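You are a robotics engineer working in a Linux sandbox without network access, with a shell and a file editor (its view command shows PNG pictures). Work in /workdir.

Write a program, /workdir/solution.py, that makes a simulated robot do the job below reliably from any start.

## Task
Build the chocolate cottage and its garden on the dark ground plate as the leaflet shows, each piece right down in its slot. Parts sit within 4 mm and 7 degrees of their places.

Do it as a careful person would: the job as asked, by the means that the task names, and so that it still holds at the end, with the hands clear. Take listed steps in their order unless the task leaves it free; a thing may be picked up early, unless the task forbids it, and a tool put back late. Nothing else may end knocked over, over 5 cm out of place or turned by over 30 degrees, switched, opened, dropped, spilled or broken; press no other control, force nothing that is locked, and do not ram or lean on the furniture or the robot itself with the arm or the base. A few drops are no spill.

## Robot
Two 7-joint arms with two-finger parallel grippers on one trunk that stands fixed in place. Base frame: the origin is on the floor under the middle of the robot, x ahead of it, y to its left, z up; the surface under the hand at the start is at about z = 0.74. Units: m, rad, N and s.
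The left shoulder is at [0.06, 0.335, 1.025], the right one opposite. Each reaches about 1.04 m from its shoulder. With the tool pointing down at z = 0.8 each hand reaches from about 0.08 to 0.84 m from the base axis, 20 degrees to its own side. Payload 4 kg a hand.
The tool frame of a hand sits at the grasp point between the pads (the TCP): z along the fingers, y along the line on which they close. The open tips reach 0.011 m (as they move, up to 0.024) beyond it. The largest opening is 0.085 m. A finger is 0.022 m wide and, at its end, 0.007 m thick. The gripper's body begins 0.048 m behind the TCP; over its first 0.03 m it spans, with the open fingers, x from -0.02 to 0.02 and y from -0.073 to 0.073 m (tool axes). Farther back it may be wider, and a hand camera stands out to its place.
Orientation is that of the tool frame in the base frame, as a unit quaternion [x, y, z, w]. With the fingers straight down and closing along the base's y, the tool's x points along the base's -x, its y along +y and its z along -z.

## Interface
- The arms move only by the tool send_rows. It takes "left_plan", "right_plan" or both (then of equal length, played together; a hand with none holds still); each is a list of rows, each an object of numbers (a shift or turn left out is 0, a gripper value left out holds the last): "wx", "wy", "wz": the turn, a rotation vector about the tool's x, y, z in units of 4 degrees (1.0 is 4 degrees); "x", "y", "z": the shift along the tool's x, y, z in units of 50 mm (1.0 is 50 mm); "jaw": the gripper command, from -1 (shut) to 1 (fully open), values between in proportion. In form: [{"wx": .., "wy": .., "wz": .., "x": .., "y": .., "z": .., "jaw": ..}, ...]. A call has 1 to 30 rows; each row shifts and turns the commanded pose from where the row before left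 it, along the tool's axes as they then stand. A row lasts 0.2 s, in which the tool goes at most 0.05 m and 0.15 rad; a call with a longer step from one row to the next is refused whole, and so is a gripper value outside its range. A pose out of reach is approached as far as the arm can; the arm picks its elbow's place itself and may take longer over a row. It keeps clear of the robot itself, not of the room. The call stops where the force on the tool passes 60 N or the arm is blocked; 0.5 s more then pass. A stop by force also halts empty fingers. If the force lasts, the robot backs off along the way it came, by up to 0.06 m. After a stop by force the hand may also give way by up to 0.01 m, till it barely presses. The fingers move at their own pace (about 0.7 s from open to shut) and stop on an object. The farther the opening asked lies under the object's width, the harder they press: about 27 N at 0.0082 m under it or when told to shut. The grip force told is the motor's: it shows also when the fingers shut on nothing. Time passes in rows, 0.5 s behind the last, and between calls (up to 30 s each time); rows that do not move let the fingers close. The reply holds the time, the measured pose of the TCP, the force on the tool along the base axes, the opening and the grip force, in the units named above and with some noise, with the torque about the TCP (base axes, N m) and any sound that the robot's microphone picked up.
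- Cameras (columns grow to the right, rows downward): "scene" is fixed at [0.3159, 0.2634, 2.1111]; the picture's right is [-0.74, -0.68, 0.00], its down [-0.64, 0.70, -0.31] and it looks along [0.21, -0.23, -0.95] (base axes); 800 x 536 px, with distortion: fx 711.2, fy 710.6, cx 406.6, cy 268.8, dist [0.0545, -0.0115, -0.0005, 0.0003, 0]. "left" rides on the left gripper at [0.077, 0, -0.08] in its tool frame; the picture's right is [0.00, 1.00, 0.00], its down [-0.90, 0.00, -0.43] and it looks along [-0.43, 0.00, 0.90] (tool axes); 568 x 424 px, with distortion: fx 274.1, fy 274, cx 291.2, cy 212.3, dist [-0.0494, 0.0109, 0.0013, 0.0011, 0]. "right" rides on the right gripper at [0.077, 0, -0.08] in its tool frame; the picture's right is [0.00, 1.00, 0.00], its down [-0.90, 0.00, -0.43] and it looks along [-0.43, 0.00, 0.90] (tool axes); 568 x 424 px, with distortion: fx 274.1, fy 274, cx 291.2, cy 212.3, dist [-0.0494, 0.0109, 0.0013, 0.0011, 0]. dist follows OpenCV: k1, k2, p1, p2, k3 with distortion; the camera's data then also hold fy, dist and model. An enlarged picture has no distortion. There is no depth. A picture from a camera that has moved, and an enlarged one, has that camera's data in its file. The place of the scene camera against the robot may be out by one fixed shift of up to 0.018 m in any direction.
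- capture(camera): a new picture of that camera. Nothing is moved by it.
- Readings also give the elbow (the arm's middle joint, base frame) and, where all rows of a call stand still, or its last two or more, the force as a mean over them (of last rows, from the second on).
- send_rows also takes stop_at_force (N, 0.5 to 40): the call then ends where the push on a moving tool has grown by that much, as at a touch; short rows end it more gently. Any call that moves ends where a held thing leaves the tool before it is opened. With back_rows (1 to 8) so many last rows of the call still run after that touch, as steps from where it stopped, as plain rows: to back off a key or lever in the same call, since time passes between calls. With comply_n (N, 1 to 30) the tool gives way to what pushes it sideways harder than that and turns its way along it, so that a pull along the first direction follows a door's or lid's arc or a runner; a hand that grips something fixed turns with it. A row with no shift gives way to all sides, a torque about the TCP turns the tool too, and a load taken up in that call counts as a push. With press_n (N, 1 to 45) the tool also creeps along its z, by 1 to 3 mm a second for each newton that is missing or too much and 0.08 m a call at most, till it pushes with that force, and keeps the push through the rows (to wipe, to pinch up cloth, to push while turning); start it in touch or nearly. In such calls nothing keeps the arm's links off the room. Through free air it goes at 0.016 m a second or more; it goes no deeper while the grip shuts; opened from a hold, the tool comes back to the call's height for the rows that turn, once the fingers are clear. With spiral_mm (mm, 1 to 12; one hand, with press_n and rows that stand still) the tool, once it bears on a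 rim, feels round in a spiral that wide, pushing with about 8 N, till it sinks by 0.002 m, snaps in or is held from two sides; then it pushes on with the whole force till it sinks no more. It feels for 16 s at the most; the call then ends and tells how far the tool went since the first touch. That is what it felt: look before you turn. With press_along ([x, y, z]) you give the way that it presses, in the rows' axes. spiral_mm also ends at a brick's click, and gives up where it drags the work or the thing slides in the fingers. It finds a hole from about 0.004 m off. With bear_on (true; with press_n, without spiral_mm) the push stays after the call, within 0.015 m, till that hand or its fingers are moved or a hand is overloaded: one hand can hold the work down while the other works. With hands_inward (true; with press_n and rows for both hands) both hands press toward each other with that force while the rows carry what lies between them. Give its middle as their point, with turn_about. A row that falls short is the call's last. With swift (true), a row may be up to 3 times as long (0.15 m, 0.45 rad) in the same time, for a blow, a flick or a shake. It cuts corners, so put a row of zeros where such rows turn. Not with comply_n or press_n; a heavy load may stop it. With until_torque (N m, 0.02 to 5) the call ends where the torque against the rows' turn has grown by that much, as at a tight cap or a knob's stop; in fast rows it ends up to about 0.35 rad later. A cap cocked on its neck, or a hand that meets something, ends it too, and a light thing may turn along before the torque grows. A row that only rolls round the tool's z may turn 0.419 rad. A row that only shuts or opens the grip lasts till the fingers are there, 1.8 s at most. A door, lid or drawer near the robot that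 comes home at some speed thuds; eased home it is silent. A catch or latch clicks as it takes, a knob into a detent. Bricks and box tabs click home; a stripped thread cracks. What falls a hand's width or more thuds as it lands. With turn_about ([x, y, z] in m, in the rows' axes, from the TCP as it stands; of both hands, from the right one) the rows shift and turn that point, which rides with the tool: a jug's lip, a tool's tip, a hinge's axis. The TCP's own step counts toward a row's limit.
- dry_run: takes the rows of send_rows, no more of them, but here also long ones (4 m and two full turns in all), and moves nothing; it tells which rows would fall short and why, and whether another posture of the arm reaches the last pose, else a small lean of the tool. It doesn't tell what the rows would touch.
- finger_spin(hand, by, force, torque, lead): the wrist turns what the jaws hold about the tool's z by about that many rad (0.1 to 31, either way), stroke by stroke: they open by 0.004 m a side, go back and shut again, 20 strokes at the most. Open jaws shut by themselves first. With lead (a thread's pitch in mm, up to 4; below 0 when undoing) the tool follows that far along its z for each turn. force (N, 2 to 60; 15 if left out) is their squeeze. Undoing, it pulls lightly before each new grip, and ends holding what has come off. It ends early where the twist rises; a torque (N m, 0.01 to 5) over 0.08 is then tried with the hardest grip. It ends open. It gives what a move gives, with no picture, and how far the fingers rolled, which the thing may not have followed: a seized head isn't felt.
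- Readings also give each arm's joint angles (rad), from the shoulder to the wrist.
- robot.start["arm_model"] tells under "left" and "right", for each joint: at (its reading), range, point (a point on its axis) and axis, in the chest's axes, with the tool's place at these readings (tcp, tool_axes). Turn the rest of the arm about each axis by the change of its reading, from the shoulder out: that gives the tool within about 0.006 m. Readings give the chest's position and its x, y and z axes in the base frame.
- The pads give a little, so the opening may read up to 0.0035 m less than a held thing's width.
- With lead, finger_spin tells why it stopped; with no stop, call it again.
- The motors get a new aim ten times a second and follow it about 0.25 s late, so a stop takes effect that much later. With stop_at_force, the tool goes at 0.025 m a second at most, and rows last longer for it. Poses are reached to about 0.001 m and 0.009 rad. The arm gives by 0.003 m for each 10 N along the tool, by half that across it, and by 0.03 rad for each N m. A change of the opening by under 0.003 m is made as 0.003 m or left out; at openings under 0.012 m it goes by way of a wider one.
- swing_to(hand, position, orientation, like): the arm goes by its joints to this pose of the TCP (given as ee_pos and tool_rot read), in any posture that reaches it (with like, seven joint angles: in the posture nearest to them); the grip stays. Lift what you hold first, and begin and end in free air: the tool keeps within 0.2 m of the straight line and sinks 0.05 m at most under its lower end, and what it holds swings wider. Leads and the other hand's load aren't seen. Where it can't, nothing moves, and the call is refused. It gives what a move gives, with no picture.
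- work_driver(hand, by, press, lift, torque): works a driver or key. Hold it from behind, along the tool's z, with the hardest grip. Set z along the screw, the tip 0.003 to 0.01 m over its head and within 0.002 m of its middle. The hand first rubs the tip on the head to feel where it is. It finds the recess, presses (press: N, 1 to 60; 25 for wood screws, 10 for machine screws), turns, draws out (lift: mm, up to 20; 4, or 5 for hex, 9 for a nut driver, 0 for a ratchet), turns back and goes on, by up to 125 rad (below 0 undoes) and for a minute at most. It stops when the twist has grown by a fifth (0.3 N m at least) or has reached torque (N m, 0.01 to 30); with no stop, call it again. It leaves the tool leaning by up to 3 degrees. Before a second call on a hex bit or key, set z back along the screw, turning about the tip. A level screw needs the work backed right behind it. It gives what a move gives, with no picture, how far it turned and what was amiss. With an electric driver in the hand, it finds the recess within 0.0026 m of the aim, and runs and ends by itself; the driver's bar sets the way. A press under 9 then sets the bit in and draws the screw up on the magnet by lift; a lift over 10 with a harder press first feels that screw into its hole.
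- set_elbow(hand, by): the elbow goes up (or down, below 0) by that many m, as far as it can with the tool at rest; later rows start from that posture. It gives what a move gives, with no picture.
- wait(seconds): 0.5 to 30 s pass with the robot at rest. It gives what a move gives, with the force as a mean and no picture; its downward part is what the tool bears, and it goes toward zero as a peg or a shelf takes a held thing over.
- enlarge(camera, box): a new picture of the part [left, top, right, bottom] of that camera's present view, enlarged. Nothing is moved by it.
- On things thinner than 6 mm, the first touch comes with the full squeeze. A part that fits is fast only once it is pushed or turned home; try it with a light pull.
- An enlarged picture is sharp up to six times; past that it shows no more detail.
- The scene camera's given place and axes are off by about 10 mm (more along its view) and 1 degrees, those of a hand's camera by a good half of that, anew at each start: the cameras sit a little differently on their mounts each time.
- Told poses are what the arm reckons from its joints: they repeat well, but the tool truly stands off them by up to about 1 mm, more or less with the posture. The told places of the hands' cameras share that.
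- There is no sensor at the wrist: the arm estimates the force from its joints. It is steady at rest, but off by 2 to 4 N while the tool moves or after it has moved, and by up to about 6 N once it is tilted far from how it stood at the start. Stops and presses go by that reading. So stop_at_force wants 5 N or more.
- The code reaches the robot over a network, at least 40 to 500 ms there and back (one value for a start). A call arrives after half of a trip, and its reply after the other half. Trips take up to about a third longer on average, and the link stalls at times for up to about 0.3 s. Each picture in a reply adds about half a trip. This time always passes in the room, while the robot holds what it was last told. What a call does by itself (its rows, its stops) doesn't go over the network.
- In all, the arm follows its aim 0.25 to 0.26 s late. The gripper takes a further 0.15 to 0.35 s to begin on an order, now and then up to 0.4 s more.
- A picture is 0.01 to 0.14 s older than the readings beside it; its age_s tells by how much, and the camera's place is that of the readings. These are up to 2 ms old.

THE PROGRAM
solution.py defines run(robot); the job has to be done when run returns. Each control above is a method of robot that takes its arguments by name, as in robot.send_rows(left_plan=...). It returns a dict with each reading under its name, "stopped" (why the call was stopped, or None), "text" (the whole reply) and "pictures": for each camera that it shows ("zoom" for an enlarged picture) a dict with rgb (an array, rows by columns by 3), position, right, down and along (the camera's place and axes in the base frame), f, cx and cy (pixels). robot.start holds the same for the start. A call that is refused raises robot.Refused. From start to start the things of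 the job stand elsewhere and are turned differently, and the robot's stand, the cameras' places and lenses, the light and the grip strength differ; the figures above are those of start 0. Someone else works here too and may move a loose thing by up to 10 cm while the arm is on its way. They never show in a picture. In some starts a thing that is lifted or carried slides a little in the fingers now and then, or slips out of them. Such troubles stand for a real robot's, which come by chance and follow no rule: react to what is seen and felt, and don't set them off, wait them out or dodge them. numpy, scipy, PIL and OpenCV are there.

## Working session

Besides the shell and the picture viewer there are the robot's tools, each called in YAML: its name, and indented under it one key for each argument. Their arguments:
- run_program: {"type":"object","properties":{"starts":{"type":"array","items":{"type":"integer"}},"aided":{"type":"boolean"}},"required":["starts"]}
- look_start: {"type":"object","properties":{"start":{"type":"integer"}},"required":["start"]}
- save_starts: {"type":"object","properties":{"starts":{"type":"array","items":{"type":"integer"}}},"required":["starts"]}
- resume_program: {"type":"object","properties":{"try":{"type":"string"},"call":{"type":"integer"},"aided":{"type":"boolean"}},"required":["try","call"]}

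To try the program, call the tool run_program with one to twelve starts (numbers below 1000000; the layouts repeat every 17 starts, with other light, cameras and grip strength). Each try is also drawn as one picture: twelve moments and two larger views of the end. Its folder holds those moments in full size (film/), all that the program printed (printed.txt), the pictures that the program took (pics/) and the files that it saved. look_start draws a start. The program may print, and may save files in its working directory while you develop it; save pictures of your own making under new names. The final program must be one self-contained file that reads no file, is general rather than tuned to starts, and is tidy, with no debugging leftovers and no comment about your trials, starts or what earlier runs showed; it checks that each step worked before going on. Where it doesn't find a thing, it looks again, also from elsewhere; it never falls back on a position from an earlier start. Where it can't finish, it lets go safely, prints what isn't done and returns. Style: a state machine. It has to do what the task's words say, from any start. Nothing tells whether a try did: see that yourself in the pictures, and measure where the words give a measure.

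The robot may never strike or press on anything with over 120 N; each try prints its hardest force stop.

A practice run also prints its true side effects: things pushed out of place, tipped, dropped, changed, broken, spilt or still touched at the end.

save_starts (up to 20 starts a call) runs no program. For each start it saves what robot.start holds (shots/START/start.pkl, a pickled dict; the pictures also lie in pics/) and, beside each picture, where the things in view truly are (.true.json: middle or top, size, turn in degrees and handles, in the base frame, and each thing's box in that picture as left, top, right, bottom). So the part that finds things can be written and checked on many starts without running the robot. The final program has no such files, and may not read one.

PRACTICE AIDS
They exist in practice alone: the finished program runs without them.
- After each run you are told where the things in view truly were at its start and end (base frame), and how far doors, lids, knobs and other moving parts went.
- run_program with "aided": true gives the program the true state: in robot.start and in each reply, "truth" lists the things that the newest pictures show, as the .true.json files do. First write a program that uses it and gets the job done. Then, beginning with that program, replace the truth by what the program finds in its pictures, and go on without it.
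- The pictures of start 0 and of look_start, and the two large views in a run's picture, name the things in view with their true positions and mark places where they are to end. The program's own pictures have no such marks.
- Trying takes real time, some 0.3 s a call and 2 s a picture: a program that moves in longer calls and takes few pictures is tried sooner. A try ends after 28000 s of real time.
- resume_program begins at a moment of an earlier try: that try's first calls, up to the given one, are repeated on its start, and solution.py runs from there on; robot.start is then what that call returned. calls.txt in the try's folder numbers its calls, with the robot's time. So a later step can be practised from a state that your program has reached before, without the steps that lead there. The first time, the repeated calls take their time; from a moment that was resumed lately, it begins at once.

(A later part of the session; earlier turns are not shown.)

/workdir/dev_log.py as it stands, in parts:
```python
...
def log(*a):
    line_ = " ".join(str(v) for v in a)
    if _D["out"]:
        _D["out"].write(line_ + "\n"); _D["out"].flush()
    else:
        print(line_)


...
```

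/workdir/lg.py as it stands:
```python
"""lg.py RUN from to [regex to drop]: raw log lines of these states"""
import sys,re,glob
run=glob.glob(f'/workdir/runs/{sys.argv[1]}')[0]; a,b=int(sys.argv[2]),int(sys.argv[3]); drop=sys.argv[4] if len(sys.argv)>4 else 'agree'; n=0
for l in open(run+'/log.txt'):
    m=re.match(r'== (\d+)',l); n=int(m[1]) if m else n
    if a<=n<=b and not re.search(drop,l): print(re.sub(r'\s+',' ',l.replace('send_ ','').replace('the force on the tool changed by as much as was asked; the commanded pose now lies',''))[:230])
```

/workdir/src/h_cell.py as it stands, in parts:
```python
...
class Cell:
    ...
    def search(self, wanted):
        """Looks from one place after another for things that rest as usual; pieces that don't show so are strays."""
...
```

```bash
cd /workdir; python3 lg.py 029_start60 106 134 'agree|swing' | cut -c1-200 | head -120
```

```text
== 106 CHOOSE [lower tree half] call 546 t 1092 cpu 152 
 PLAN 4.0 right w6 tilt 45 back 0 rise 121 -> left w6 tilt 45 back 0 rise 127 MEET [710. 113. 793.] cpu 3.5 
== 107 LOCATE [lower tree half] call 546 t 1092 cpu 155 
 548 r n6 [ 650. -347.3 979.6] F [1. 0. 1.] open 85.3 0.0 t 1107 
 AT lower tree half [ 658.3 -305.4 788.2] yaw -101.8 tilt 0.0 
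== 108 PICK [lower tree half] call 549 t 1107 cpu 155 
 550 r n1 jaw [ 649.6 -347.2 979.6] F [1. 1. 0.] open 17.7 0.1 t 1110 
 551 r n2 [ 656. -317.1 947.4] F [2. 1. 1.] open 17.7 0.1 t 1112 
 552 r n21 [ 656.2 -316.7 866.5] F [2. 2. 3.] open 17.7 0.0 t 1117 
 554 r n12 [ 656.2 -317.2 826.6] F [2. 1. 2.] open 17.7 0.2 t 1121 
 555 r n1 [ 655.8 -316.1 825.5] F [2. 0. 2.] open 17.7 0.1 t 1122 
 556 r n1 [ 656.4 -316.9 826.6] F [2. 2. 1.] open 17.7 0.0 t 1123 
 557 r n1 jaw [ 656.1 -316.8 826.6] F [2. 2. 1.] open 4.0 40.8 t 1125 
 561 r n4 [ 656. -316.7 847.2] F [ 2. 2. -0.] open 3.7 39.8 t 1130 
 562 r n4 [ 656.6 -316.9 946.6] F [2. 2. 0.] open 3.7 38.9 t 1132 
== 109 HAND_OVER [lower tree half] call 562 t 1132 cpu 156 
 564 r n1 [ 656.5 -317. 954.4] F [ 1. 2. -1.] open 3.7 39.7 t 1137 
 570 l n1 [709.8 187.7 890.4] F [ 0. 1. -1.] open 85.3 0.0 t 1150 
 573 l n1 jaw [709.8 187.9 890.1] F [ 0. 1. -1.] open 18.0 0.1 t 1155 
 574 l n1 [712.5 171.9 872.8] F [ 0. 1. -1.] open 18.0 0.1 t 1156 
 575 l n12 [712.9 138.9 840.2] F [ 1. 1. -1.] open 18.0 0.1 t 1159 
 576 l n1 [713. 139.2 842. ] F [ 1. 1. -1.] open 18.0 0.0 t 1160 
 577 l n1 [712.9 140. 841.9] F [ 0. 1. -2.] open 18.0 0.1 t 1161 
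 578 l n1 jaw [711.6 139.8 841.8] F [-0. 1. -1.] open 4.0 0.3 t 1163 
 582 l n1 jaw [711.9 139.9 841.7] F [-2. 0. -1.] open 2.8 38.9 t 1168 
 583 r n1 jaw [710.3 100.9 874.7] F [2. 2. 1.] open 18.0 0.1 t 1170 
 584 r n12 [710. 52. 923.3] F [1. 2. 0.] open 18.0 0.0 t 1174 
== 110 CARRY [lower tree half] call 584 t 1174 cpu 157 
 588 r n1 jaw [ 400.4 -399.7 1019.3] F [2. 0. 1.] open 84.9 0.1 t 1183 
 MEASURE h 125.9 stray 1.70 off [ -0.78 1.44 125.91 0.02 -0.51 -0.21] inhand [-0.5 0.31 0.79 -0.23 -0.54 0.03] plate [696.85 -47.26 -75.83] 
== 111 ALIGN [lower tree half] call 591 t 1188 cpu 161 
 592 l n1 [694.5 68.6 923.7] F [ 0. 1. -2.] open 2.8 38.9 t 1193 
 593 l n29 [695. 68. 809.] F [ 1. -0. -1.] open 2.8 38.3 t 1200 
 594 l n1 [694.8 69. 809.3] F [ 1. -0. -1.] open 2.8 39.0 t 1201 
 MEASURE h 13.2 stray 1.41 off [-1.34 -0.28 13.16 0.11 -0.2 -0.22] inhand [ 1.52 0.31 0.94 -0.22 -0.62 -0.04] plate [696.4 -47.06 -75.73] 
 597 l n1 [693.9 69.4 807.6] F [ 0. -0. -1.] open 2.8 38.3 t 1206 
 MEASURE h 11.6 stray 0.67 off [-0.59 -0.21 11.59 0.06 -0.1 0.26] inhand [ 1.27 0.3 1.17 -0.2 -0.52 -0. ] plate [696.38 -46.98 -75.74] 
== 112 INSERT [lower tree half] call 599 t 1206 cpu 167 
 600 l n7 [694.5 69.5 797.4] F [-0. 1. 3.] open 2.8 38.7 t 1213 
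 MEASURE h -0.7 stray 1.12 off [ 1. -0.42 -0.72 0.01 -0.38 0.32] inhand [-1.13 0.42 1.08 -0.15 -0.94 -0.01] plate [696.46 -47.05 -75.73] 
== 113 RELEASE [lower tree half] call 602 t 1213 cpu 170 
 603 l n1 jaw [693.8 68.9 794. ] F [ 0. 0. -0.] open 12.7 0.1 t 1219 
 604 l n4 [693.6 69.1 814.7] F [ 0. -0. -1.] open 12.7 0.0 t 1220 
 605 l n4 [694.2 69.6 923.9] F [-0. 1. -1.] open 12.7 0.1 t 1222 
== 114 CHECK [toadstool hat] call 605 t 1222 cpu 170 
 606 l n1 jaw [694.5 69.5 924.2] F [-0. 1. -1.] open 85.3 0.0 t 1224 
 AT lower tree half [699. 42.4 792. ] yaw 103.8 tilt 0.0 
 SEAT lower tree half [-0.12 0.62 -0.2 -0.04 0.01 -0.45] 
== 115 CHOOSE [toadstool hat] call 608 t 1224 cpu 172 
 PLAN 4.8 left w36 tilt 45 back 0 rise 70 -> left w36 tilt 45 back 35 rise 114 cpu 5.2 
== 116 LOCATE [toadstool hat] call 608 t 1224 cpu 177 
 609 l n2 [648.5 88.7 925. ] F [0. 0. 0.] open 85.3 0.0 t 1234 
 611 l n6 [803.7 217. 866.2] F [-0. 0. -0.] open 85.3 0.0 t 1245 
 AT toadstool hat [842.2 206.1 750.3] yaw -0.0 tilt 0.0 
== 117 PICK [toadstool hat] call 612 t 1245 cpu 177 
 613 l n1 jaw [803.7 217.2 866.7] F [-0. 0. -1.] open 48.4 0.1 t 1247 
 614 l n2 [833.5 207.6 834.1] F [-1. -0. -1.] open 48.4 0.1 t 1248 
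 615 l n8 [834.9 208.7 806.5] F [-0. 2. -1.] open 48.4 0.1 t 1251 
 617 l n12 [832.9 208.6 764.9] F [-0. 1. -1.] open 48.4 0.0 t 1255 
 618 l n1 [834.3 208. 764.8] F [-0. 1. -1.] open 48.4 0.1 t 1256 
 619 l n1 jaw [834.2 207.5 765.3] F [-1. 1. -1.] open 36.3 0.2 t 1257 
 623 l n1 jaw [834.2 207.5 765.2] F [-1. 1. -1.] open 43.1 0.1 t 1263 
 624 l n1 jaw [834.2 207.5 765.2] F [-1. 1. -1.] open 35.7 1.7 t 1265 
 631 l n4 [833.9 207.7 784.8] F [-1. -0. -1.] open 35.7 1.4 t 1275 
 632 l n2 [834.2 207.9 834.6] F [-0. -1. -2.] open 35.7 1.6 t 1276 
== 118 CARRY [toadstool hat] call 632 t 1276 cpu 177 
 MEASURE h 112.1 stray 3.47 off [ -3.45 0.25 112.1 -0.04 -0.13 -0. ] inhand [-0.03 -0.31 1.35 0.04 0.11 0.04] plate [699.98 -47.82 -75.95] 
== 119 ALIGN [toadstool hat] call 639 t 1291 cpu 179 
 640 l n1 [ 687.1 -145.8 912.2] F [ 0. -1. -0.] open 35.7 1.6 t 1294 
 641 l n26 [ 687.3 -145.7 809.6] F [ 0. 0. -1.] open 35.7 1.7 t 1301 
 642 l n1 [ 687.1 -145.9 810.2] F [-0. 0. -1.] open 35.7 1.0 t 1302 
 MEASURE h 11.3 stray 3.82 off [ 3.81 0.15 11.35 -0.06 -0.23 -0. ] inhand [ 0.08 -0.32 1.41 0.04 0.13 0.04] plate [697.51 -48.03 -75.75] 
 645 l n2 [ 683.3 -147.2 808.8] F [-1. 1. -1.] open 35.7 1.9 t 1306 
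 MEASURE h 10.2 stray 0.41 off [-0.08 -0.41 10.19 -0.1 0.15 0. ] inhand [ 0.14 -0.34 1.47 0.04 0.13 0.04] plate [696.88 -48.18 -75.79] 
== 120 INSERT [toadstool hat] call 647 t 1306 cpu 183 
 648 l n6 [ 683.8 -147.1 798.2] F [-0. 1. 1.] open 35.7 1.1 t 1311 
 MEASURE h -1.1 stray 0.42 off [ 0.4 -0.13 -1.05 -0.09 0.01 0. ] inhand [-0.16 -0.56 1.59 0.04 0.21 0.05] plate [696.75 -48.19 -75.81] 
== 121 RELEASE [toadstool hat] call 650 t 1311 cpu 185 
 651 l n1 jaw [ 683.4 -147.2 797.7] F [-0. 1. 0.] open 43.7 0.0 t 1315 
 652 l n10 [ 659.7 -153.1 842.8] F [-0. 0. -1.] open 43.7 0.0 t 1318 
 653 l n3 [ 658.9 -153.8 912.3] F [-0. -0. -1.] open 43.7 0.1 t 1320 
== 122 CHECK [upper tree half] call 653 t 1320 cpu 185 
 654 l n1 jaw [ 659.3 -153.9 912. ] F [-0. -0. -1.] open 84.9 0.1 t 1321 
 AT toadstool hat [ 695.6 -145.6 783.3] yaw 14.2 tilt 0.0 
 SEAT toadstool hat [-0.44 0.1 -0.03 0.04 -0.02 0.03] 
== 123 CHOOSE [upper tree half] call 662 t 1356 cpu 187 
 PLAN 2.4 right w6 tilt 30 back 0 rise 70 -> right w6 tilt 30 back 0 rise 127 cpu 2.3 
== 124 LOCATE [upper tree half] call 662 t 1356 cpu 189 
 664 r n2 [ 629.4 -441.6 911.5] F [1. 1. 1.] open 84.9 0.1 t 1369 
 AT upper tree half [ 640.2 -393. 795.2] yaw -101.8 tilt 0.0 
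== 125 PICK [upper tree half] call 665 t 1369 cpu 189 
 666 r n1 jaw [ 629.5 -441.6 911.4] F [1. 1. 1.] open 17.7 0.1 t 1372 
 667 r n2 [ 634.9 -419.2 872.7] F [2. 1. 2.] open 17.7 0.0 t 1373 
 668 r n8 [ 634.2 -419. 842.1] F [2. 2. 4.] open 17.7 0.1 t 1376 
 670 r n11 [ 635.1 -419.6 802.4] F [1. 1. 4.] open 17.7 0.0 t 1380 
 671 r n1 jaw [ 635.1 -419.7 802.6] F [1. 1. 4.] open 4.3 40.6 t 1381 
 675 r n4 [ 635.6 -419.7 822.8] F [2. 3. 0.] open 4.3 40.8 t 1387 
 676 r n2 [ 634.7 -419.6 872.1] F [2. 1. 0.] open 4.3 40.6 t 1388 
== 126 CARRY [upper tree half] call 676 t 1388 cpu 190 
 682 r n1 [677.3 35.1 935. ] F [ 1. -1. 2.] open 4.3 40.5 t 1406 
 MEASURE h 127.1 stray 5.38 off [ -2.9 3.21 127.11 -0.66 -0.57 0.08] inhand [ 0.13 -0.55 0.17 0.89 -0.49 0.18] plate [697.47 -47.07 -75.71] 
== 127 ALIGN [upper tree half] call 685 t 1410 cpu 191 
 686 r n2 [672.7 37.4 933.3] F [ 2. -1. 1.] open 4.0 40.7 t 1414 
 687 r n10 [672.9 37.9 896.6] F [3. 1. 3.] open 4.0 40.7 t 1417 
 688 r n1 [673.1 36.8 896.4] F [3. 1. 2.] open 4.0 40.3 t 1418 
 MEASURE h 89.8 stray 0.83 off [ 0.1 0.45 89.75 -0.31 -0.13 -0.03] inhand [ 0.11 -0.56 0.15 0.99 -0.51 0.23] plate [697.23 -47.14 -75.69] 
 691 r n1 [672. 37.3 895.9] F [3. 1. 2.] open 4.0 40.5 t 1422 
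 MEASURE h 89.5 stray 0.73 off [ 0.55 -0.14 89.52 -0.03 0.13 -0.11] inhand [ 0.11 -0.57 0.14 1.04 -0.54 0.26] plate [697.21 -47.13 -75.65] 
== 128 INSERT [upper tree half] call 693 t 1422 cpu 195 
 694 r n22 [672.9 37. 853.6] F [1. 0. 2.] open 4.0 41.1 t 1430 
 MEASURE h 46.9 stray 0.61 off [ 0.23 0.45 46.92 -0.05 0.08 -0.04] inhand [ 0.06 -0.57 0.09 1.08 -0.59 0.28] plate [697.28 -47.16 -75.72] 
== 129 ALIGN [upper tree half] call 696 t 1430 cpu 196 
== 130 INSERT [upper tree half] call 696 t 1430 cpu 196 
 697 r n18 [673.2 35.5 817.6] F [2. 0. 2.] open 4.0 40.9 t 1438 
 MEASURE h 12.0 stray 1.67 off [ 0.31 1.47 11.96 -0.19 0.05 -0.04] inhand [ 0.1 -0.59 0.06 1.09 -0.59 0.28] plate [697.33 -46.99 -75.71] 
== 131 ALIGN [upper tree half] call 699 t 1438 cpu 198 
 700 r n1 [672.9 37.2 817. ] F [ 2. -0. 2.] open 4.0 40.8 t 1442 
 MEASURE h 11.0 stray 0.29 off [ 0.25 0.12 11.04 -0.16 0.05 -0.04] inhand [ 0.09 -0.64 0.06 1.09 -0.61 0.28] plate [697.44 -46.95 -75.71] 
== 132 INSERT [upper tree half] call 702 t 1442 cpu 200 
 703 r n7 [672.4 38. 806.5] F [-1. -1. 4.] open 4.0 40.5 t 1447 
```

```bash
cd /workdir; python3 lg.py 029_start64 150 160 'swing' | cut -c1-200 | head -90
```

```text
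== 150 PICK [left fence] call 791 t 1461 cpu 262 
 792 r n1 jaw [ 591.1 -408.3 897.5] F [-1. -0. -0.] open 17.5 0.0 t 1462 
 793 r n2 [ 594.8 -396.4 855.2] F [-1. -0. 1.] open 17.5 0.1 t 1463 
 794 r n8 [ 593.7 -396.8 824.1] F [ 0. -1. 2.] open 17.5 0.0 t 1466 
 agree fence 1.00 n84 pic237 
 796 r n11 [ 593.4 -396.9 784.7] F [0. 1. 1.] open 17.5 0.1 t 1468 
 797 r n1 jaw [ 593.4 -396.9 784.7] F [0. 1. 1.] open 5.9 38.1 t 1470 
 798 r n4 [ 594.1 -397.1 804.8] F [ 0. 0. -2.] open 5.9 38.2 t 1471 
 799 r n2 [ 592.8 -396.5 854.8] F [-1. -0. -2.] open 5.9 38.2 t 1472 
== 151 CARRY [left fence] call 799 t 1472 cpu 262 
 804 r n1 [633.5 29. 909.2] F [-1. 0. -0.] open 5.9 37.9 t 1478 
 805 l n2 [655.8 188.5 933.2] F [-2. -2. 2.] open 85.3 0.1 t 1480 
 806 l n2 [607.6 201.1 933.5] F [-3. -1. 3.] open 85.3 0.0 t 1481 
 808 l n3 [486.9 87.8 900.8] F [-0. -2. 2.] open 85.3 0.0 t 1493 
 agree ground plate 0.94 n604 pic239 [ 0.2 0. -0.2 0. -0. -0. ] [-0.1 -0.1 -0.2 0.1 -0. -0. ] 
 agree fence 0.63 n95 pic239 
 agree fence 0.77 n91 pic239 
 agree fence 0.78 n68 pic239 
 agree fence 0.74 n66 pic239 
 agree fence 0.67 n86 pic239 
 agree fence 0.50 n88 pic239 
 agree fence 0.46 n71 pic239 
 agree fence 0.83 n87 pic239 
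 MEASURE h 121.2 stray 3.01 off [ -0.32 2.05 121.2 0.03 0.38 2.32] inhand [-1.07 0.46 -0.47 0.5 -0.14 -2.13] plate [699.71 -62.02 -94.35] 
== 152 ALIGN [left fence] call 810 t 1493 cpu 265 
 811 r n1 [630.8 30. 910. ] F [ 0. -1. 0.] open 5.9 38.1 t 1497 
 812 r n28 [630.5 29.9 799.5] F [ 0. -1. 1.] open 5.9 38.2 t 1503 
 agree ground plate 0.93 n340 pic241 [ 0.6 0.2 -0.1 0. 0. 0. ] [-0.1 -0. -0.8 0.1 0. 0. ] 
 agree fence 0.79 n126 pic241 
 agree fence 0.78 n124 pic241 
 agree fence 0.79 n113 pic241 
 MEASURE h 11.2 stray 0.70 off [-0.31 -0.42 11.18 0.09 0.12 -0.46] inhand [-0.97 0.4 -0.36 0.51 -0.04 -2.11] plate [699.83 -61.66 -94.36] 
== 153 INSERT [left fence] call 814 t 1503 cpu 267 
 815 r n7 [630.6 30.2 797.2] F [-1. 0. 3.] open 5.9 38.0 t 1506 STOP stopped in row 6 (right hand): on the row's line, as far along as t 
 agree ground plate 0.92 n279 pic243 [ 0.5 0.2 -0.1 0. 0. -0. ] [-0. -0. -0.7 0.1 -0. 0. ] 
 agree fence 0.78 n119 pic243 
 agree fence 0.78 n118 pic243 
 agree fence 0.82 n101 pic243 
 agree fence 0.78 n119 pic243 
 MEASURE h 9.0 stray 0.68 off [-0.53 -0.25 8.96 0.1 0.19 -0.41] inhand [-0.9 0.44 -0.35 0.51 0.03 -2.11] plate [700.02 -61.59 -94.36] 
== 154 ALIGN [left fence] call 817 t 1506 cpu 268 
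 818 r n2 [630.5 30.1 799.3] F [ 0. -0. -0.] open 5.9 37.7 t 1509 
 agree ground plate 0.91 n297 pic245 [ 0.7 0.2 0. 0.1 0.1 -0. ] [ 0. -0. -0.9 0.1 0. 0. ] 
 agree fence 0.79 n131 pic245 
 agree fence 0.78 n130 pic245 
 agree fence 0.79 n131 pic245 
 MEASURE h 10.9 stray 0.74 off [-0.37 -0.59 10.9 -0.32 -0.04 0.11] inhand [-0.86 0.44 -0.27 0.54 0.13 -2.11] plate [700.01 -61.47 -94.38] 
== 155 INSERT [left fence] call 820 t 1509 cpu 270 
 821 r n7 [631.3 30.4 797. ] F [-1. -0. 0.] open 5.9 38.6 t 1512 STOP stopped in row 5 (right hand): on the row's line, as far along as t 
 agree ground plate 0.89 n293 pic247 [ 0.8 0.1 -0. 0.1 0.1 -0. ] [-0. -0.1 -0.9 0.1 0. 0. ] 
 agree fence 0.83 n102 pic247 
 agree fence 0.83 n102 pic247 
 agree fence 0.90 n86 pic247 
 MEASURE h 9.0 stray 0.67 off [-0.57 -0.3 8.97 -0.3 -0. 0.12] inhand [-0.87 0.45 -0.39 0.51 0.16 -2.13] plate [699.92 -61.57 -94.39] 
== 156 ALIGN [left fence] call 823 t 1512 cpu 271 
 824 r n2 [630.7 30.6 798.8] F [-2. -1. -2.] open 5.9 38.2 t 1514 
 agree ground plate 0.92 n325 pic249 [ 0.6 0.1 -0.1 0. 0. -0. ] [-0. 0. -0.8 0.1 0. 0. ] 
 agree fence 0.77 n129 pic249 
 agree fence 0.76 n131 pic249 
 agree fence 0.76 n131 pic249 
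 agree fence 0.78 n127 pic249 
 MEASURE h 10.8 stray 0.95 off [-0.89 -0.32 10.84 0.11 0.38 0.05] inhand [-1.01 0.4 -0.42 0.5 0.21 -2.08] plate [700.12 -61.74 -94.39] 
 827 r n1 [631.4 29.1 800.1] F [-1. -0. -1.] open 5.9 38.1 t 1517 
 agree ground plate 0.90 n313 pic251 [ 0.8 0.2 -0.2 0. 0.1 -0. ] [-0. -0. -0.9 0.1 0. 0. ] 
 agree fence 0.81 n101 pic251 
 agree fence 0.79 n96 pic251 
 agree fence 0.80 n96 pic251 
 MEASURE h 11.8 stray 0.55 off [ 0.33 0.2 11.84 -0.31 0.13 -0.47] inhand [-0.91 0.4 -0.24 0.55 0.31 -2.08] plate [699.95 -61.54 -94.39] 
== 157 INSERT [left fence] call 829 t 1517 cpu 274 
 830 r n7 [630.7 29.5 797. ] F [ 1. -1. 3.] open 5.9 38.3 t 1520 STOP stopped in row 5 (right hand): on the row's line, as far along as t 
 agree ground plate 0.91 n280 pic253 [ 0.7 0.1 -0.1 0. 0.1 -0. ] [-0. -0. -0.9 0.1 0. 0. ] 
 agree fence 0.74 n104 pic253 
 agree fence 0.81 n94 pic253 
 agree fence 0.73 n105 pic253 
 agree fence 0.73 n98 pic253 
 MEASURE h 8.8 stray 0.61 off [ 0.28 -0.36 8.76 -0.33 0.2 -0.44] inhand [-0.93 0.42 -0.27 0.54 0.36 -2.08] plate [699.9 -61.6 -94.39] 
== 158 ALIGN [left fence] call 832 t 1520 cpu 275 
 833 r n2 [631.8 29.2 799.2] F [ 0. 0. -1.] open 5.9 38.3 t 1522 
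 agree ground plate 0.88 n310 pic255 [ 0.7 0.1 -0.1 0.1 0.1 0. ] [-0.1 -0. -0.8 0.1 0. 0. ] 
 agree fence 0.89 n62 pic255 
 agree fence 0.89 n61 pic255 
 MEASURE h 10.8 stray 0.76 off [ 0.75 0.07 10.76 -0.08 -0.22 0.07] inhand [-0.97 0.41 -0.21 0.58 0.4 -2.04] plate [700.02 -61.62 -94.38] 
 836 r n1 [631.4 29.8 800.3] F [-2. -0. -1.] open 5.9 37.3 t 1525 
 agree ground plate 0.89 n355 pic257 [ 0.7 0.1 -0.2 0. 0.1 0. ] [-0.1 -0. -0.8 0.1 0. 0. ] 
 agree fence 0.91 n64 pic257 
 agree fence 0.92 n64 pic257 
 MEASURE h 12.0 stray 0.34 off [-0.17 -0.28 12.01 0.28 0.18 -0.01] inhand [-1.01 0.41 -0.17 0.6 0.46 -2.02] plate [700.04 -61.66 -94.37] 
== 159 INSERT [left fence] call 838 t 1525 cpu 278 
 839 r n7 [630.9 30.1 796.1] F [-1. -0. 1.] open 5.9 37.8 t 1528 STOP stopped in row 6 (right hand): on the row's line, as far along as t 
 agree ground plate 0.92 n314 pic259 [ 0.5 0.2 -0.4 0.1 0.1 -0. ] [ 0. 0.1 -0.7 0.1 0. 0. ] 
```

```bash
cd /workdir; cat > /tmp/t64.py <<'E'
import re,glob,sys
for run in sorted(sum([glob.glob(f'/workdir/runs/{g}*/log.txt') for g in sys.argv[1:]],[])):
    cur='';st='';out=[]
    for l in open(run):
        m=re.match(r'== (\d+) (\w+) \[(.*)\]',l)
        if m:
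            st,cur=m[2],m[3]
            if 'tree' in cur and st=='PICK': out.append('| '+cur[0].upper()+':')
            if 'tree' in cur and st=='HAND_OVER': out.append('HO')
        elif 'tree' in cur and st in('PICK','HAND_OVER','INSERT'):
            m=re.search(r'send_ (\w) n\d+ (jaw)?.*open (\S+) (\S+) t',l)
            if m and float(m[3])<12 and (m[2] or st=='INSERT' and out[-1][0]!='i'): out.append(('i' if st=='INSERT' else '')+f'{m[1]}{m[3]}/{float(m[4]):.0f}')
            m=re.search(r'send_ (\w) n\d+ (jaw)?.*open (\S+) (\S+) t',l)
            if m and 25<float(m[3])<30 and m[2]: out.append(f'X{m[3]}/{m[4]}')
        if 'tree' in cur and 'slipped' in l: out.append('SLIP')
    print(run.split('/')[-2],' '.join(out))
E
python3 /tmp/t64.py 01 02
```

```text
010_start0 
010_start1 
010_start3 
011_start0 
011_start1 
011_start3 
012_start0 
012_start1 
012_start3 
013_start0 
013_start1 
013_start3 
014_start0 
014_start1 
014_start2 
014_start3 
014_start4 
014_start5 
015_start0 
015_start1 
015_start2 
015_start3 
016_start0 | L: r5.5/25 ir5.3/25
016_start2 
016_start3 | L: l4.8/24 il4.8/23
016_start5 | L: r4.7/33 ir4.5/33 | U: r4.5/33 ir4.5/33
016_start6 | L: r4.8/25 ir4.8/26
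016_start7 
016_start8 | L: r4.8/30 SLIP
016_start9 | L: r5.3/20 HO l4.1/18 il4.1/18
017_start10 
017_start11 
017_start12 
017_start13 
018_start25 | L: r5.2/22 ir5.2/22 | U: r5.2/22 ir5.2/22
018_start26 | L: r5.2/20 HO l4.0/18 il4.0/17 | U: r5.6/20 ir5.6/20
018_start27 | L: r5.7/21 ir5.7/22 | U: r5.7/21 ir5.7/21
018_start28 
018_start29 | L: r4.7/34 ir4.3/33 | U: r4.7/33 ir4.3/33
018_start30 | L: r3.9/34 ir3.9/35 | U: r4.3/35 ir4.3/35
018_start31 | L: r4.0/40 ir4.0/40 | U: r4.0/40 ir3.6/39
018_start32 | L: r5.6/22 ir5.6/22 | U: r5.6/21 ir5.6/22
020_start33 | L: r5.2/25 ir4.9/25 | U: r4.9/25 SLIP
020_start34 
020_start35 
020_start36 
020_start37 
020_start38 | L: r5.6/19 ir5.6/19 | U: r5.6/19
020_start39 
020_start40 
021_start2 
022_start8 
023_start41 | L: r4.8/41 r4.4/40 r4.4/40 ir4.4/41 | U: r4.8/41 | U: | U: | U: X25.5/0.4 | U: X27.2/5.4 HO l4.4/40 l4.4/40 l4.4/40 SLIP | U: X25.8/2.5 | U: X25.8/0.9 | U: X25.8/2.3 | U: X25.8/2.1 | U: HO HO l6.1/35 l4.8/40 l4.4/41 SLIP
023_start42 | L: r4.4/34 r4.4/34 r4.4/34 ir4.4/8 | U: r5.7/8 r4.4/34 r3.9/34
023_start43 | L: r5.1/21 r5.1/22 r5.1/21 HO l3.9/19 il3.5/19 | U: r5.5/22 r5.5/22 r5.5/22 ir5.5/22
023_start44 
023_start45 | L: r5.7/18 ir5.7/19 | U: r5.7/19 ir5.7/19
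023_start46 | L: r5.3/25 r5.3/25 r5.3/25 ir5.3/24 | U: r5.3/25 r5.3/25 r5.3/24 ir5.3/25
023_start47 | L: r3.9/35 r3.9/35 | L: r3.9/35 | L: r4.4/35 | L: r3.9/34 | L: r3.9/34 | L: r3.9/34
023_start48 | L: r5.2/21 r5.2/21 r5.2/22 ir5.2/22 | U: r5.2/22 r5.2/21 ir5.2/21
024_start41 | L: r6.1/4 r4.4/41 r10.9/0 r4.4/40 r4.4/14 r4.4/6 r6.1/0 r8.2/0 r4.4/40 r4.4/10 r4.4/40 r4.4/19 r6.1/0 r4.4/40 r4.4/4 r4.4/40 r4.4/15 r4.4/7 r6.1/0 r10.9/0 r4.4/40 r4.4/10 r4.4/41 r4.4/18 r4.4/41
025_start41 | L: r5.4/6 r5.4/8 r5.4/8 r5.4/8 r5.4/8 ir5.4/8
025_start46 | L: r6.0/3 r5.5/5 r5.5/5 r5.5/4 r5.5/5 ir5.5/5
026_start49 | L: r5.2/29 ir4.8/28 | U: r5.6/6 ir5.6/6
026_start50 | L: r4.3/33 ir4.3/33 | U: r5.5/8 ir5.5/8
026_start51 
026_start52 | L: r5.7/9 HO l3.9/40 il3.6/40 | U: r5.7/8 ir5.7/8
026_start53 | L: r4.8/27 ir4.8/27 | U: r5.3/27 ir5.3/26
026_start54 | L: l5.5/9 il5.5/9 | U: r5.5/7 ir5.5/6
026_start55 | L: r6.1/4 r6.1/4 ir6.1/4 | U: r6.1/3 r6.1/4 ir6.1/4
026_start56 | L: r6.0/5 SLIP | L: r5.2/23 HO SLIP
027_start51 
028_start51 
029_start57 | L: r5.5/6 ir5.5/6 | U: r5.5/8 ir5.5/8
029_start58 | L: r5.5/5 ir5.5/5 | U: r4.8/33 ir4.8/33
029_start59 | L: r5.1/27 ir4.7/27 | U: r5.9/6 ir5.5/5
029_start60 | L: r4.0/41 HO l4.0/0 l2.8/39 il2.8/39 | U: r4.3/41 ir4.0/41
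029_start61 | L: r5.2/40 ir4.3/39 | U: r5.5/8 ir5.5/9
029_start62 | L: r4.8/36 ir4.5/36 | U: r4.8/36 ir4.8/36
029_start63 | L: r5.9/4 r5.9/4 ir5.9/3 | U: r5.9/3 r5.9/3 ir5.9/3
029_start64 | L: r5.7/7 ir5.7/6 | U: r5.9/5 ir5.7/6
```

```bash
cd /workdir; grep -n "jaw\|ASK\|ask" runs/024_start41/log.txt | cut -c1-150 | tail -50; grep -v "^END\|in its place" runs/024_start41/printed.txt | tail -40
```

```text
101:   94 send_ l n1 jaw [643.6 304.7 829.3] F [-0.  1.  1.] open 8.2 31.1 t 204  
102:   96 send_ l n1 jaw [643.7 304.7 829.4] F [-0.  1.  0.] open 15.0 0.0 t 207  
103:   97 send_ l n1 jaw [643.6 304.7 829.3] F [-0.  1.  0.] open 8.2 43.6 t 208  
104:   99 send_ l n1 jaw [643.7 304.7 829.3] F [-0.  1.  0.] open 8.2 7.2 t 212  
105:   101 send_ l n1 jaw [643.1 304.5 829.4] F [-0.  0. -1.] open 15.3 0.0 t 215  
106:   102 send_ l n1 jaw [643.2 304.5 829.4] F [-0.  0. -0.] open 8.2 44.1 t 217  
107:   104 send_ l n1 jaw [643.5 304.9 829.5] F [-0.  0.  0.] open 8.2 15.7 t 220  
108:   106 send_ l n1 jaw [643.2 304.5 829.5] F [-1. -1. -0.] open 15.3 0.1 t 223  
109:   107 send_ l n1 jaw [643.3 304.5 829.4] F [-2. -1. -0.] open 8.2 36.5 t 224  
140:   128 send_ l n1 jaw [742.7 -46.7 833.7] F [-1.  1.  0.] open 15.0 0.1 t 256  
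144:   131 send_ l n1 jaw [742.3 -46.2 878.9] F [ 0. -0. -0.] open 85.3 0.2 t 261  
163:   138 send_ r n1 jaw [ 660.8 -377.   978.4] F [-1. -1. -1.] open 18.4 0.0 t 274  
169:   144 send_ r n1 jaw [ 664.5 -354.8  818.8] F [-0. -2.  0.] open 13.3 0.1 t 287  
170:   145 send_ r n1 jaw [ 664.6 -354.8  818.8] F [ 0. -2.  0.] open 6.1 4.5 t 288  
171:   147 send_ r n1 jaw [ 664.6 -354.8  818.7] F [-0. -2.  0.] open 4.4 40.6 t 291  
172:   149 send_ r n1 jaw [ 665.1 -354.4  818.3] F [-1. -1. -0.] open 10.9 0.1 t 295  
173:   151 send_ r n1 jaw [ 665.1 -354.5  818.4] F [-1. -1. -0.] open 12.9 0.1 t 297  
174:   152 send_ r n1 jaw [ 665.1 -354.5  818.4] F [-2. -1. -0.] open 4.4 40.5 t 299  
175:   154 send_ r n1 jaw [ 665.1 -354.5  818.4] F [-2. -1. -0.] open 4.4 14.5 t 302  
176:   156 send_ r n1 jaw [ 665.1 -354.5  818.4] F [-2. -1. -0.] open 12.9 0.0 t 305  
177:   157 send_ r n1 jaw [ 665.1 -354.5  818.4] F [-1. -1. -0.] open 4.4 6.5 t 307  
178:   159 send_ r n1 jaw [ 665.1 -354.5  818.4] F [-2. -1. -0.] open 12.9 0.1 t 310  
179:   160 send_ r n1 jaw [ 665.1 -354.5  818.4] F [-2. -1. -0.] open 6.1 0.0 t 312  
180:   162 send_ r n1 jaw [ 665.1 -354.5  818.4] F [-1. -1. -0.] open 8.2 0.1 t 315  
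181:   164 send_ r n1 jaw [ 665.1 -354.5  818.4] F [-1. -1. -0.] open 12.9 0.0 t 318  
182:   165 send_ r n1 jaw [ 665.  -354.4  818.3] F [-2. -1. -0.] open 4.4 40.0 t 319  
183:   167 send_ r n1 jaw [ 665.1 -354.5  818.4] F [-2. -1. -0.] open 4.4 10.2 t 322  
184:   169 send_ r n1 jaw [ 665.1 -354.5  818.4] F [-1. -1. -0.] open 12.9 0.1 t 325  
185:   170 send_ r n1 jaw [ 665.  -354.4  818.3] F [-2. -1. -0.] open 4.4 40.3 t 327  
186:   172 send_ r n1 jaw [ 665.1 -354.4  818.3] F [-1. -1. -0.] open 4.4 19.0 t 330  
187:   174 send_ r n1 jaw [ 665.1 -354.4  818.3] F [-1. -1. -0.] open 12.9 0.1 t 333  
188:   175 send_ r n1 jaw [ 665.1 -354.4  818.3] F [-1. -1. -0.] open 6.1 0.1 t 335  
189:   177 send_ r n1 jaw [ 665.  -354.4  818.3] F [-2. -1. -0.] open 4.4 40.0 t 339  
190:   179 send_ r n1 jaw [ 665.1 -354.4  818.3] F [-1. -1. -0.] open 4.4 4.4 t 342  
191:   181 send_ r n1 jaw [ 665.1 -354.4  818.3] F [-2. -1. -0.] open 12.9 0.1 t 345  
192:   182 send_ r n1 jaw [ 665.  -354.4  818.3] F [-2. -1. -0.] open 4.4 40.5 t 347  
193:   184 send_ r n1 jaw [ 665.1 -354.4  818.3] F [-2. -1. -0.] open 4.4 14.9 t 350  
194:   186 send_ r n1 jaw [ 665.  -354.4  818.3] F [-2. -1. -0.] open 12.9 0.1 t 353  
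195:   187 send_ r n1 jaw [ 665.  -354.4  818.3] F [-1. -1. -0.] open 4.4 6.6 t 359  
196:   189 send_ r n1 jaw [ 665.  -354.4  818.3] F [-2. -1. -0.] open 12.9 0.0 t 362  
197:   190 send_ r n1 jaw [ 665.  -354.4  818.3] F [-1. -1. -0.] open 6.1 0.1 t 363  
198:   192 send_ r n1 jaw [ 665.  -354.4  818.3] F [-1. -1. -0.] open 10.9 0.0 t 366  
199:   194 send_ r n1 jaw [ 665.  -354.4  818.3] F [-1. -1. -0.] open 12.9 0.0 t 369  
200:   195 send_ r n1 jaw [ 665.  -354.4  818.2] F [-2. -1.  0.] open 4.4 40.2 t 371  
201:   197 send_ r n1 jaw [ 665.  -354.4  818.2] F [-2. -1.  0.] open 4.4 10.4 t 374  
202:   199 send_ r n1 jaw [ 665.  -354.4  818.3] F [-2. -1.  0.] open 12.9 0.1 t 377  
203:   200 send_ r n1 jaw [ 665.  -354.4  818.2] F [-2. -1. -0.] open 4.4 41.2 t 379  
204:   202 send_ r n1 jaw [ 665.  -354.4  818.3] F [-2. -1.  0.] open 4.4 18.5 t 382  
205:   204 send_ r n1 jaw [ 665.  -354.4  818.2] F [-2. -1. -0.] open 12.9 0.1 t 385  
206:   205 send_ r n1 jaw [ 665.  -354.4  818.2] F [-2. -2. -0.] open 4.4 40.6 t 387  
gable ask 7.0: 8.2 6/6N | ask 4.0: 8.2 32/33N | ask 7.0: 8.2 31/30N
gable ask 2.0: 8.2 37/36N | ask 5.5: 8.2 37/36N
gable ask 6.2: 8.2 8/8N
gable ask 7.5: 8.2 3/3N | ask 4.4: 8.2 21/21N
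gable ask 0.0: 8.2 44/44N | ask 6.0: 8.2 13/13N
gable ask 0.0: 8.2 43/44N | ask 5.0: 8.2 15/15N
gable ask 7.0: 8.2 4/5N | ask 4.0: 8.2 32/33N | ask 7.0: 16.7 0/0N
gable ask 2.0: 8.2 37/37N | ask 5.5: 8.2 37/37N
gable ask 6.2: 8.2 7/8N
gable ask 7.5: 8.2 3/3N | ask 4.4: 8.2 31/31N
gable ask 0.0: 8.2 44/44N | ask 6.0: 8.2 7/13N
gable ask 0.0: 8.2 44/44N | ask 5.0: 8.2 16/16N
lower ask 5.0: 6.1 4/4N | ask 2.0: 4.4 41/40N | ask 5.0: 5.4 0/0N
lower ask 0.0: 4.4 40/40N | ask 3.5: 4.4 14/15N
lower ask 4.2: 4.4 6/6N
lower ask 5.5: 6.1 0/0N | ask 2.4: 4.4 0/40N
lower ask 0.0: 4.4 40/40N | ask 4.0: 4.4 10/10N
lower ask 0.0: 4.4 40/40N | ask 3.0: 4.4 19/19N
lower ask 5.0: 6.1 0/0N | ask 2.0: 4.4 40/39N | ask 5.0: 4.4 4/3N
lower ask 0.0: 4.4 40/40N | ask 3.5: 4.4 15/14N
lower ask 4.2: 4.4 7/7N
lower ask 5.5: 6.1 0/0N | ask 2.4: 4.4 0/40N
lower ask 0.0: 4.4 40/40N | ask 4.0: 4.4 10/10N
lower ask 0.0: 4.4 41/41N | ask 3.0: 4.4 18/19N
```

```bash
cd /workdir; cat /tmp/t51.py; python3 /tmp/t51.py 016 018 020 023 026 029 | tail -40
```

```text
import re,glob,sys,collections
rows=[]
for f in sorted(glob.glob('/workdir/runs/0*/log.txt')):
    run=f.split('/')[-2]
    if run[:3] not in sys.argv[1:]: continue
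    st=None; cur=None
    for l in open(f):
        m=re.match(r'== (\d+) (\w+) \[(.*)\]',l)
        if m:
            st=m[2]
            if st=='PICK': cur=dict(run=run,n=int(m[1]),name=m[3],F=[],slip=None,t0=None); rows.append(cur)
            continue
        m=re.search(r' (send_|swing) ([lr]) n(\d+) (jaw)?.* open ([\d.]+) ([\d.]+) t (\d+)(.*)',l)
        if m and cur is not None and st in('PICK','CARRY','HAND_OVER','ALIGN','INSERT'):
            if 'left the tool' in m[8]: cur['slip']=(st,m[1],len(cur['F']))
            elif float(m[6])>1 and not cur['slip']: cur['F'].append((st[0],m[2],float(m[5]),float(m[6])))
for r in rows:
    if not r['F']: continue
    p=[x for x in r['F'] if x[0]=='P']; 
    if not p: continue
    r['f']=p[-1][3]; r['w']=p[-1][2]
B=collections.defaultdict(lambda:[0,0])
for r in rows:
    if 'f' in r:
        k=('thin' if r['w']<10 else 'thick', '<3' if r['f']<3 else '<8' if r['f']<8 else '<16' if r['f']<16 else '>16'); B[k][0]+=1; B[k][1]+=bool(r['slip'])
        if r['slip']: print(r['run'],r['n'],r['name'],r['w'],r['f'],r['slip'])
for k in sorted(B): print(k,B[k])
for run in sorted({r['run'] for r in rows if r['run'][:3]=='026'}):
    print(run,' '.join(f"{r['w']:.0f}:{r['f']:.0f}{'!' if r['slip'] else ''}" for r in rows if r['run']==run and 'f' in r))
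016_start2 64 left roof 57.3 17.3 ('CARRY', 'swing', 9)
016_start6 31 left wall 7.9 26.6 ('PICK', 'send_', 2)
016_start8 56 right roof 57.2 26.9 ('PICK', 'send_', 2)
016_start8 103 lower tree half 4.0 1.7 ('PICK', 'send_', 2)
018_start25 152 right fence 6.0 22.6 ('PICK', 'send_', 2)
018_start26 64 right roof 57.2 17.7 ('CARRY', 'swing', 3)
018_start26 79 left roof 57.6 17.8 ('PICK', 'send_', 2)
018_start29 34 left wall 8.2 35.9 ('CARRY', 'swing', 4)
018_start29 156 right fence 5.9 34.4 ('CARRY', 'swing', 3)
020_start33 174 upper tree half 4.9 25.0 ('CARRY', 'swing', 4)
020_start36 89 left roof 57.4 23.3 ('CARRY', 'swing', 15)
020_start39 4 back gable 8.0 20.2 ('PICK', 'send_', 2)
023_start48 20 right wall 8.1 18.7 ('PICK', 'send_', 2)
023_start48 111 left roof 57.2 19.6 ('PICK', 'send_', 2)
026_start51 35 left wall 8.0 5.2 ('CARRY', 'swing', 7)
026_start56 4 back gable 8.0 3.5 ('PICK', 'send_', 3)
026_start56 119 lower tree half 6.0 4.6 ('CARRY', 'swing', 4)
026_start56 126 lower tree half 5.2 22.8 ('HAND_OVER', 'swing', 4)
029_start57 199 door 25.6 26.2 ('CARRY', 'swing', 6)
029_start57 288 middle fence 45.6 13.3 ('ALIGN', 'send_', 8)
029_start61 149 right fence 6.1 40.0 ('ALIGN', 'send_', 7)
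029_start64 34 left wall 8.1 40.2 ('PICK', 'send_', 2)
('thick', '<16') [87, 1]
('thick', '<3') [119, 0]
('thick', '<8') [1, 0]
('thick', '>16') [212, 7]
('thin', '<16') [11, 0]
('thin', '<3') [11, 1]
('thin', '<8') [38, 3]
('thin', '>16') [262, 10]
026_start49 8:7 8:5 8:6 8:22 20:15 26:14 58:15 58:15 18:2 11:1 13:15 5:29 36:1 6:6 46:14 6:4 6:7
026_start50 8:5 75:22 8:7 8:8 20:14 26:27 58:14 57:14 58:14 18:2 11:1 13:24 4:33 36:1 6:7 46:13 6:34 6:7
026_start51 8:35 8:7 8:6 8:5!
026_start52 8:33 8:32 8:7 8:32 20:17 26:24 57:16 57:16 57:16 17:2 10:2 12:24 6:9 36:2 6:8 45:23 6:42 45:24
026_start53 8:6 8:5 8:21 8:21 20:16 26:13 57:17 57:16 18:2 10:2 11:17 5:26 36:1 5:27 46:15 6:28 6:6
026_start54 8:6 8:8 8:6 8:32 20:24 26:20 57:25 57:26 57:26 18:2 10:1 12:18 6:9 35:1 6:7 46:19 6:42 6:9
026_start55 8:3 8:15 8:4 8:4 20:19 26:19 57:19 57:19 17:1 10:2 13:20 6:4 36:1 6:4 46:19 6:3 6:18
026_start56 8:4! 75:23 75:24 8:3 8:18 20:13 26:24 58:14 57:24 18:1 10:2 12:24 6:5! 5:23!
```

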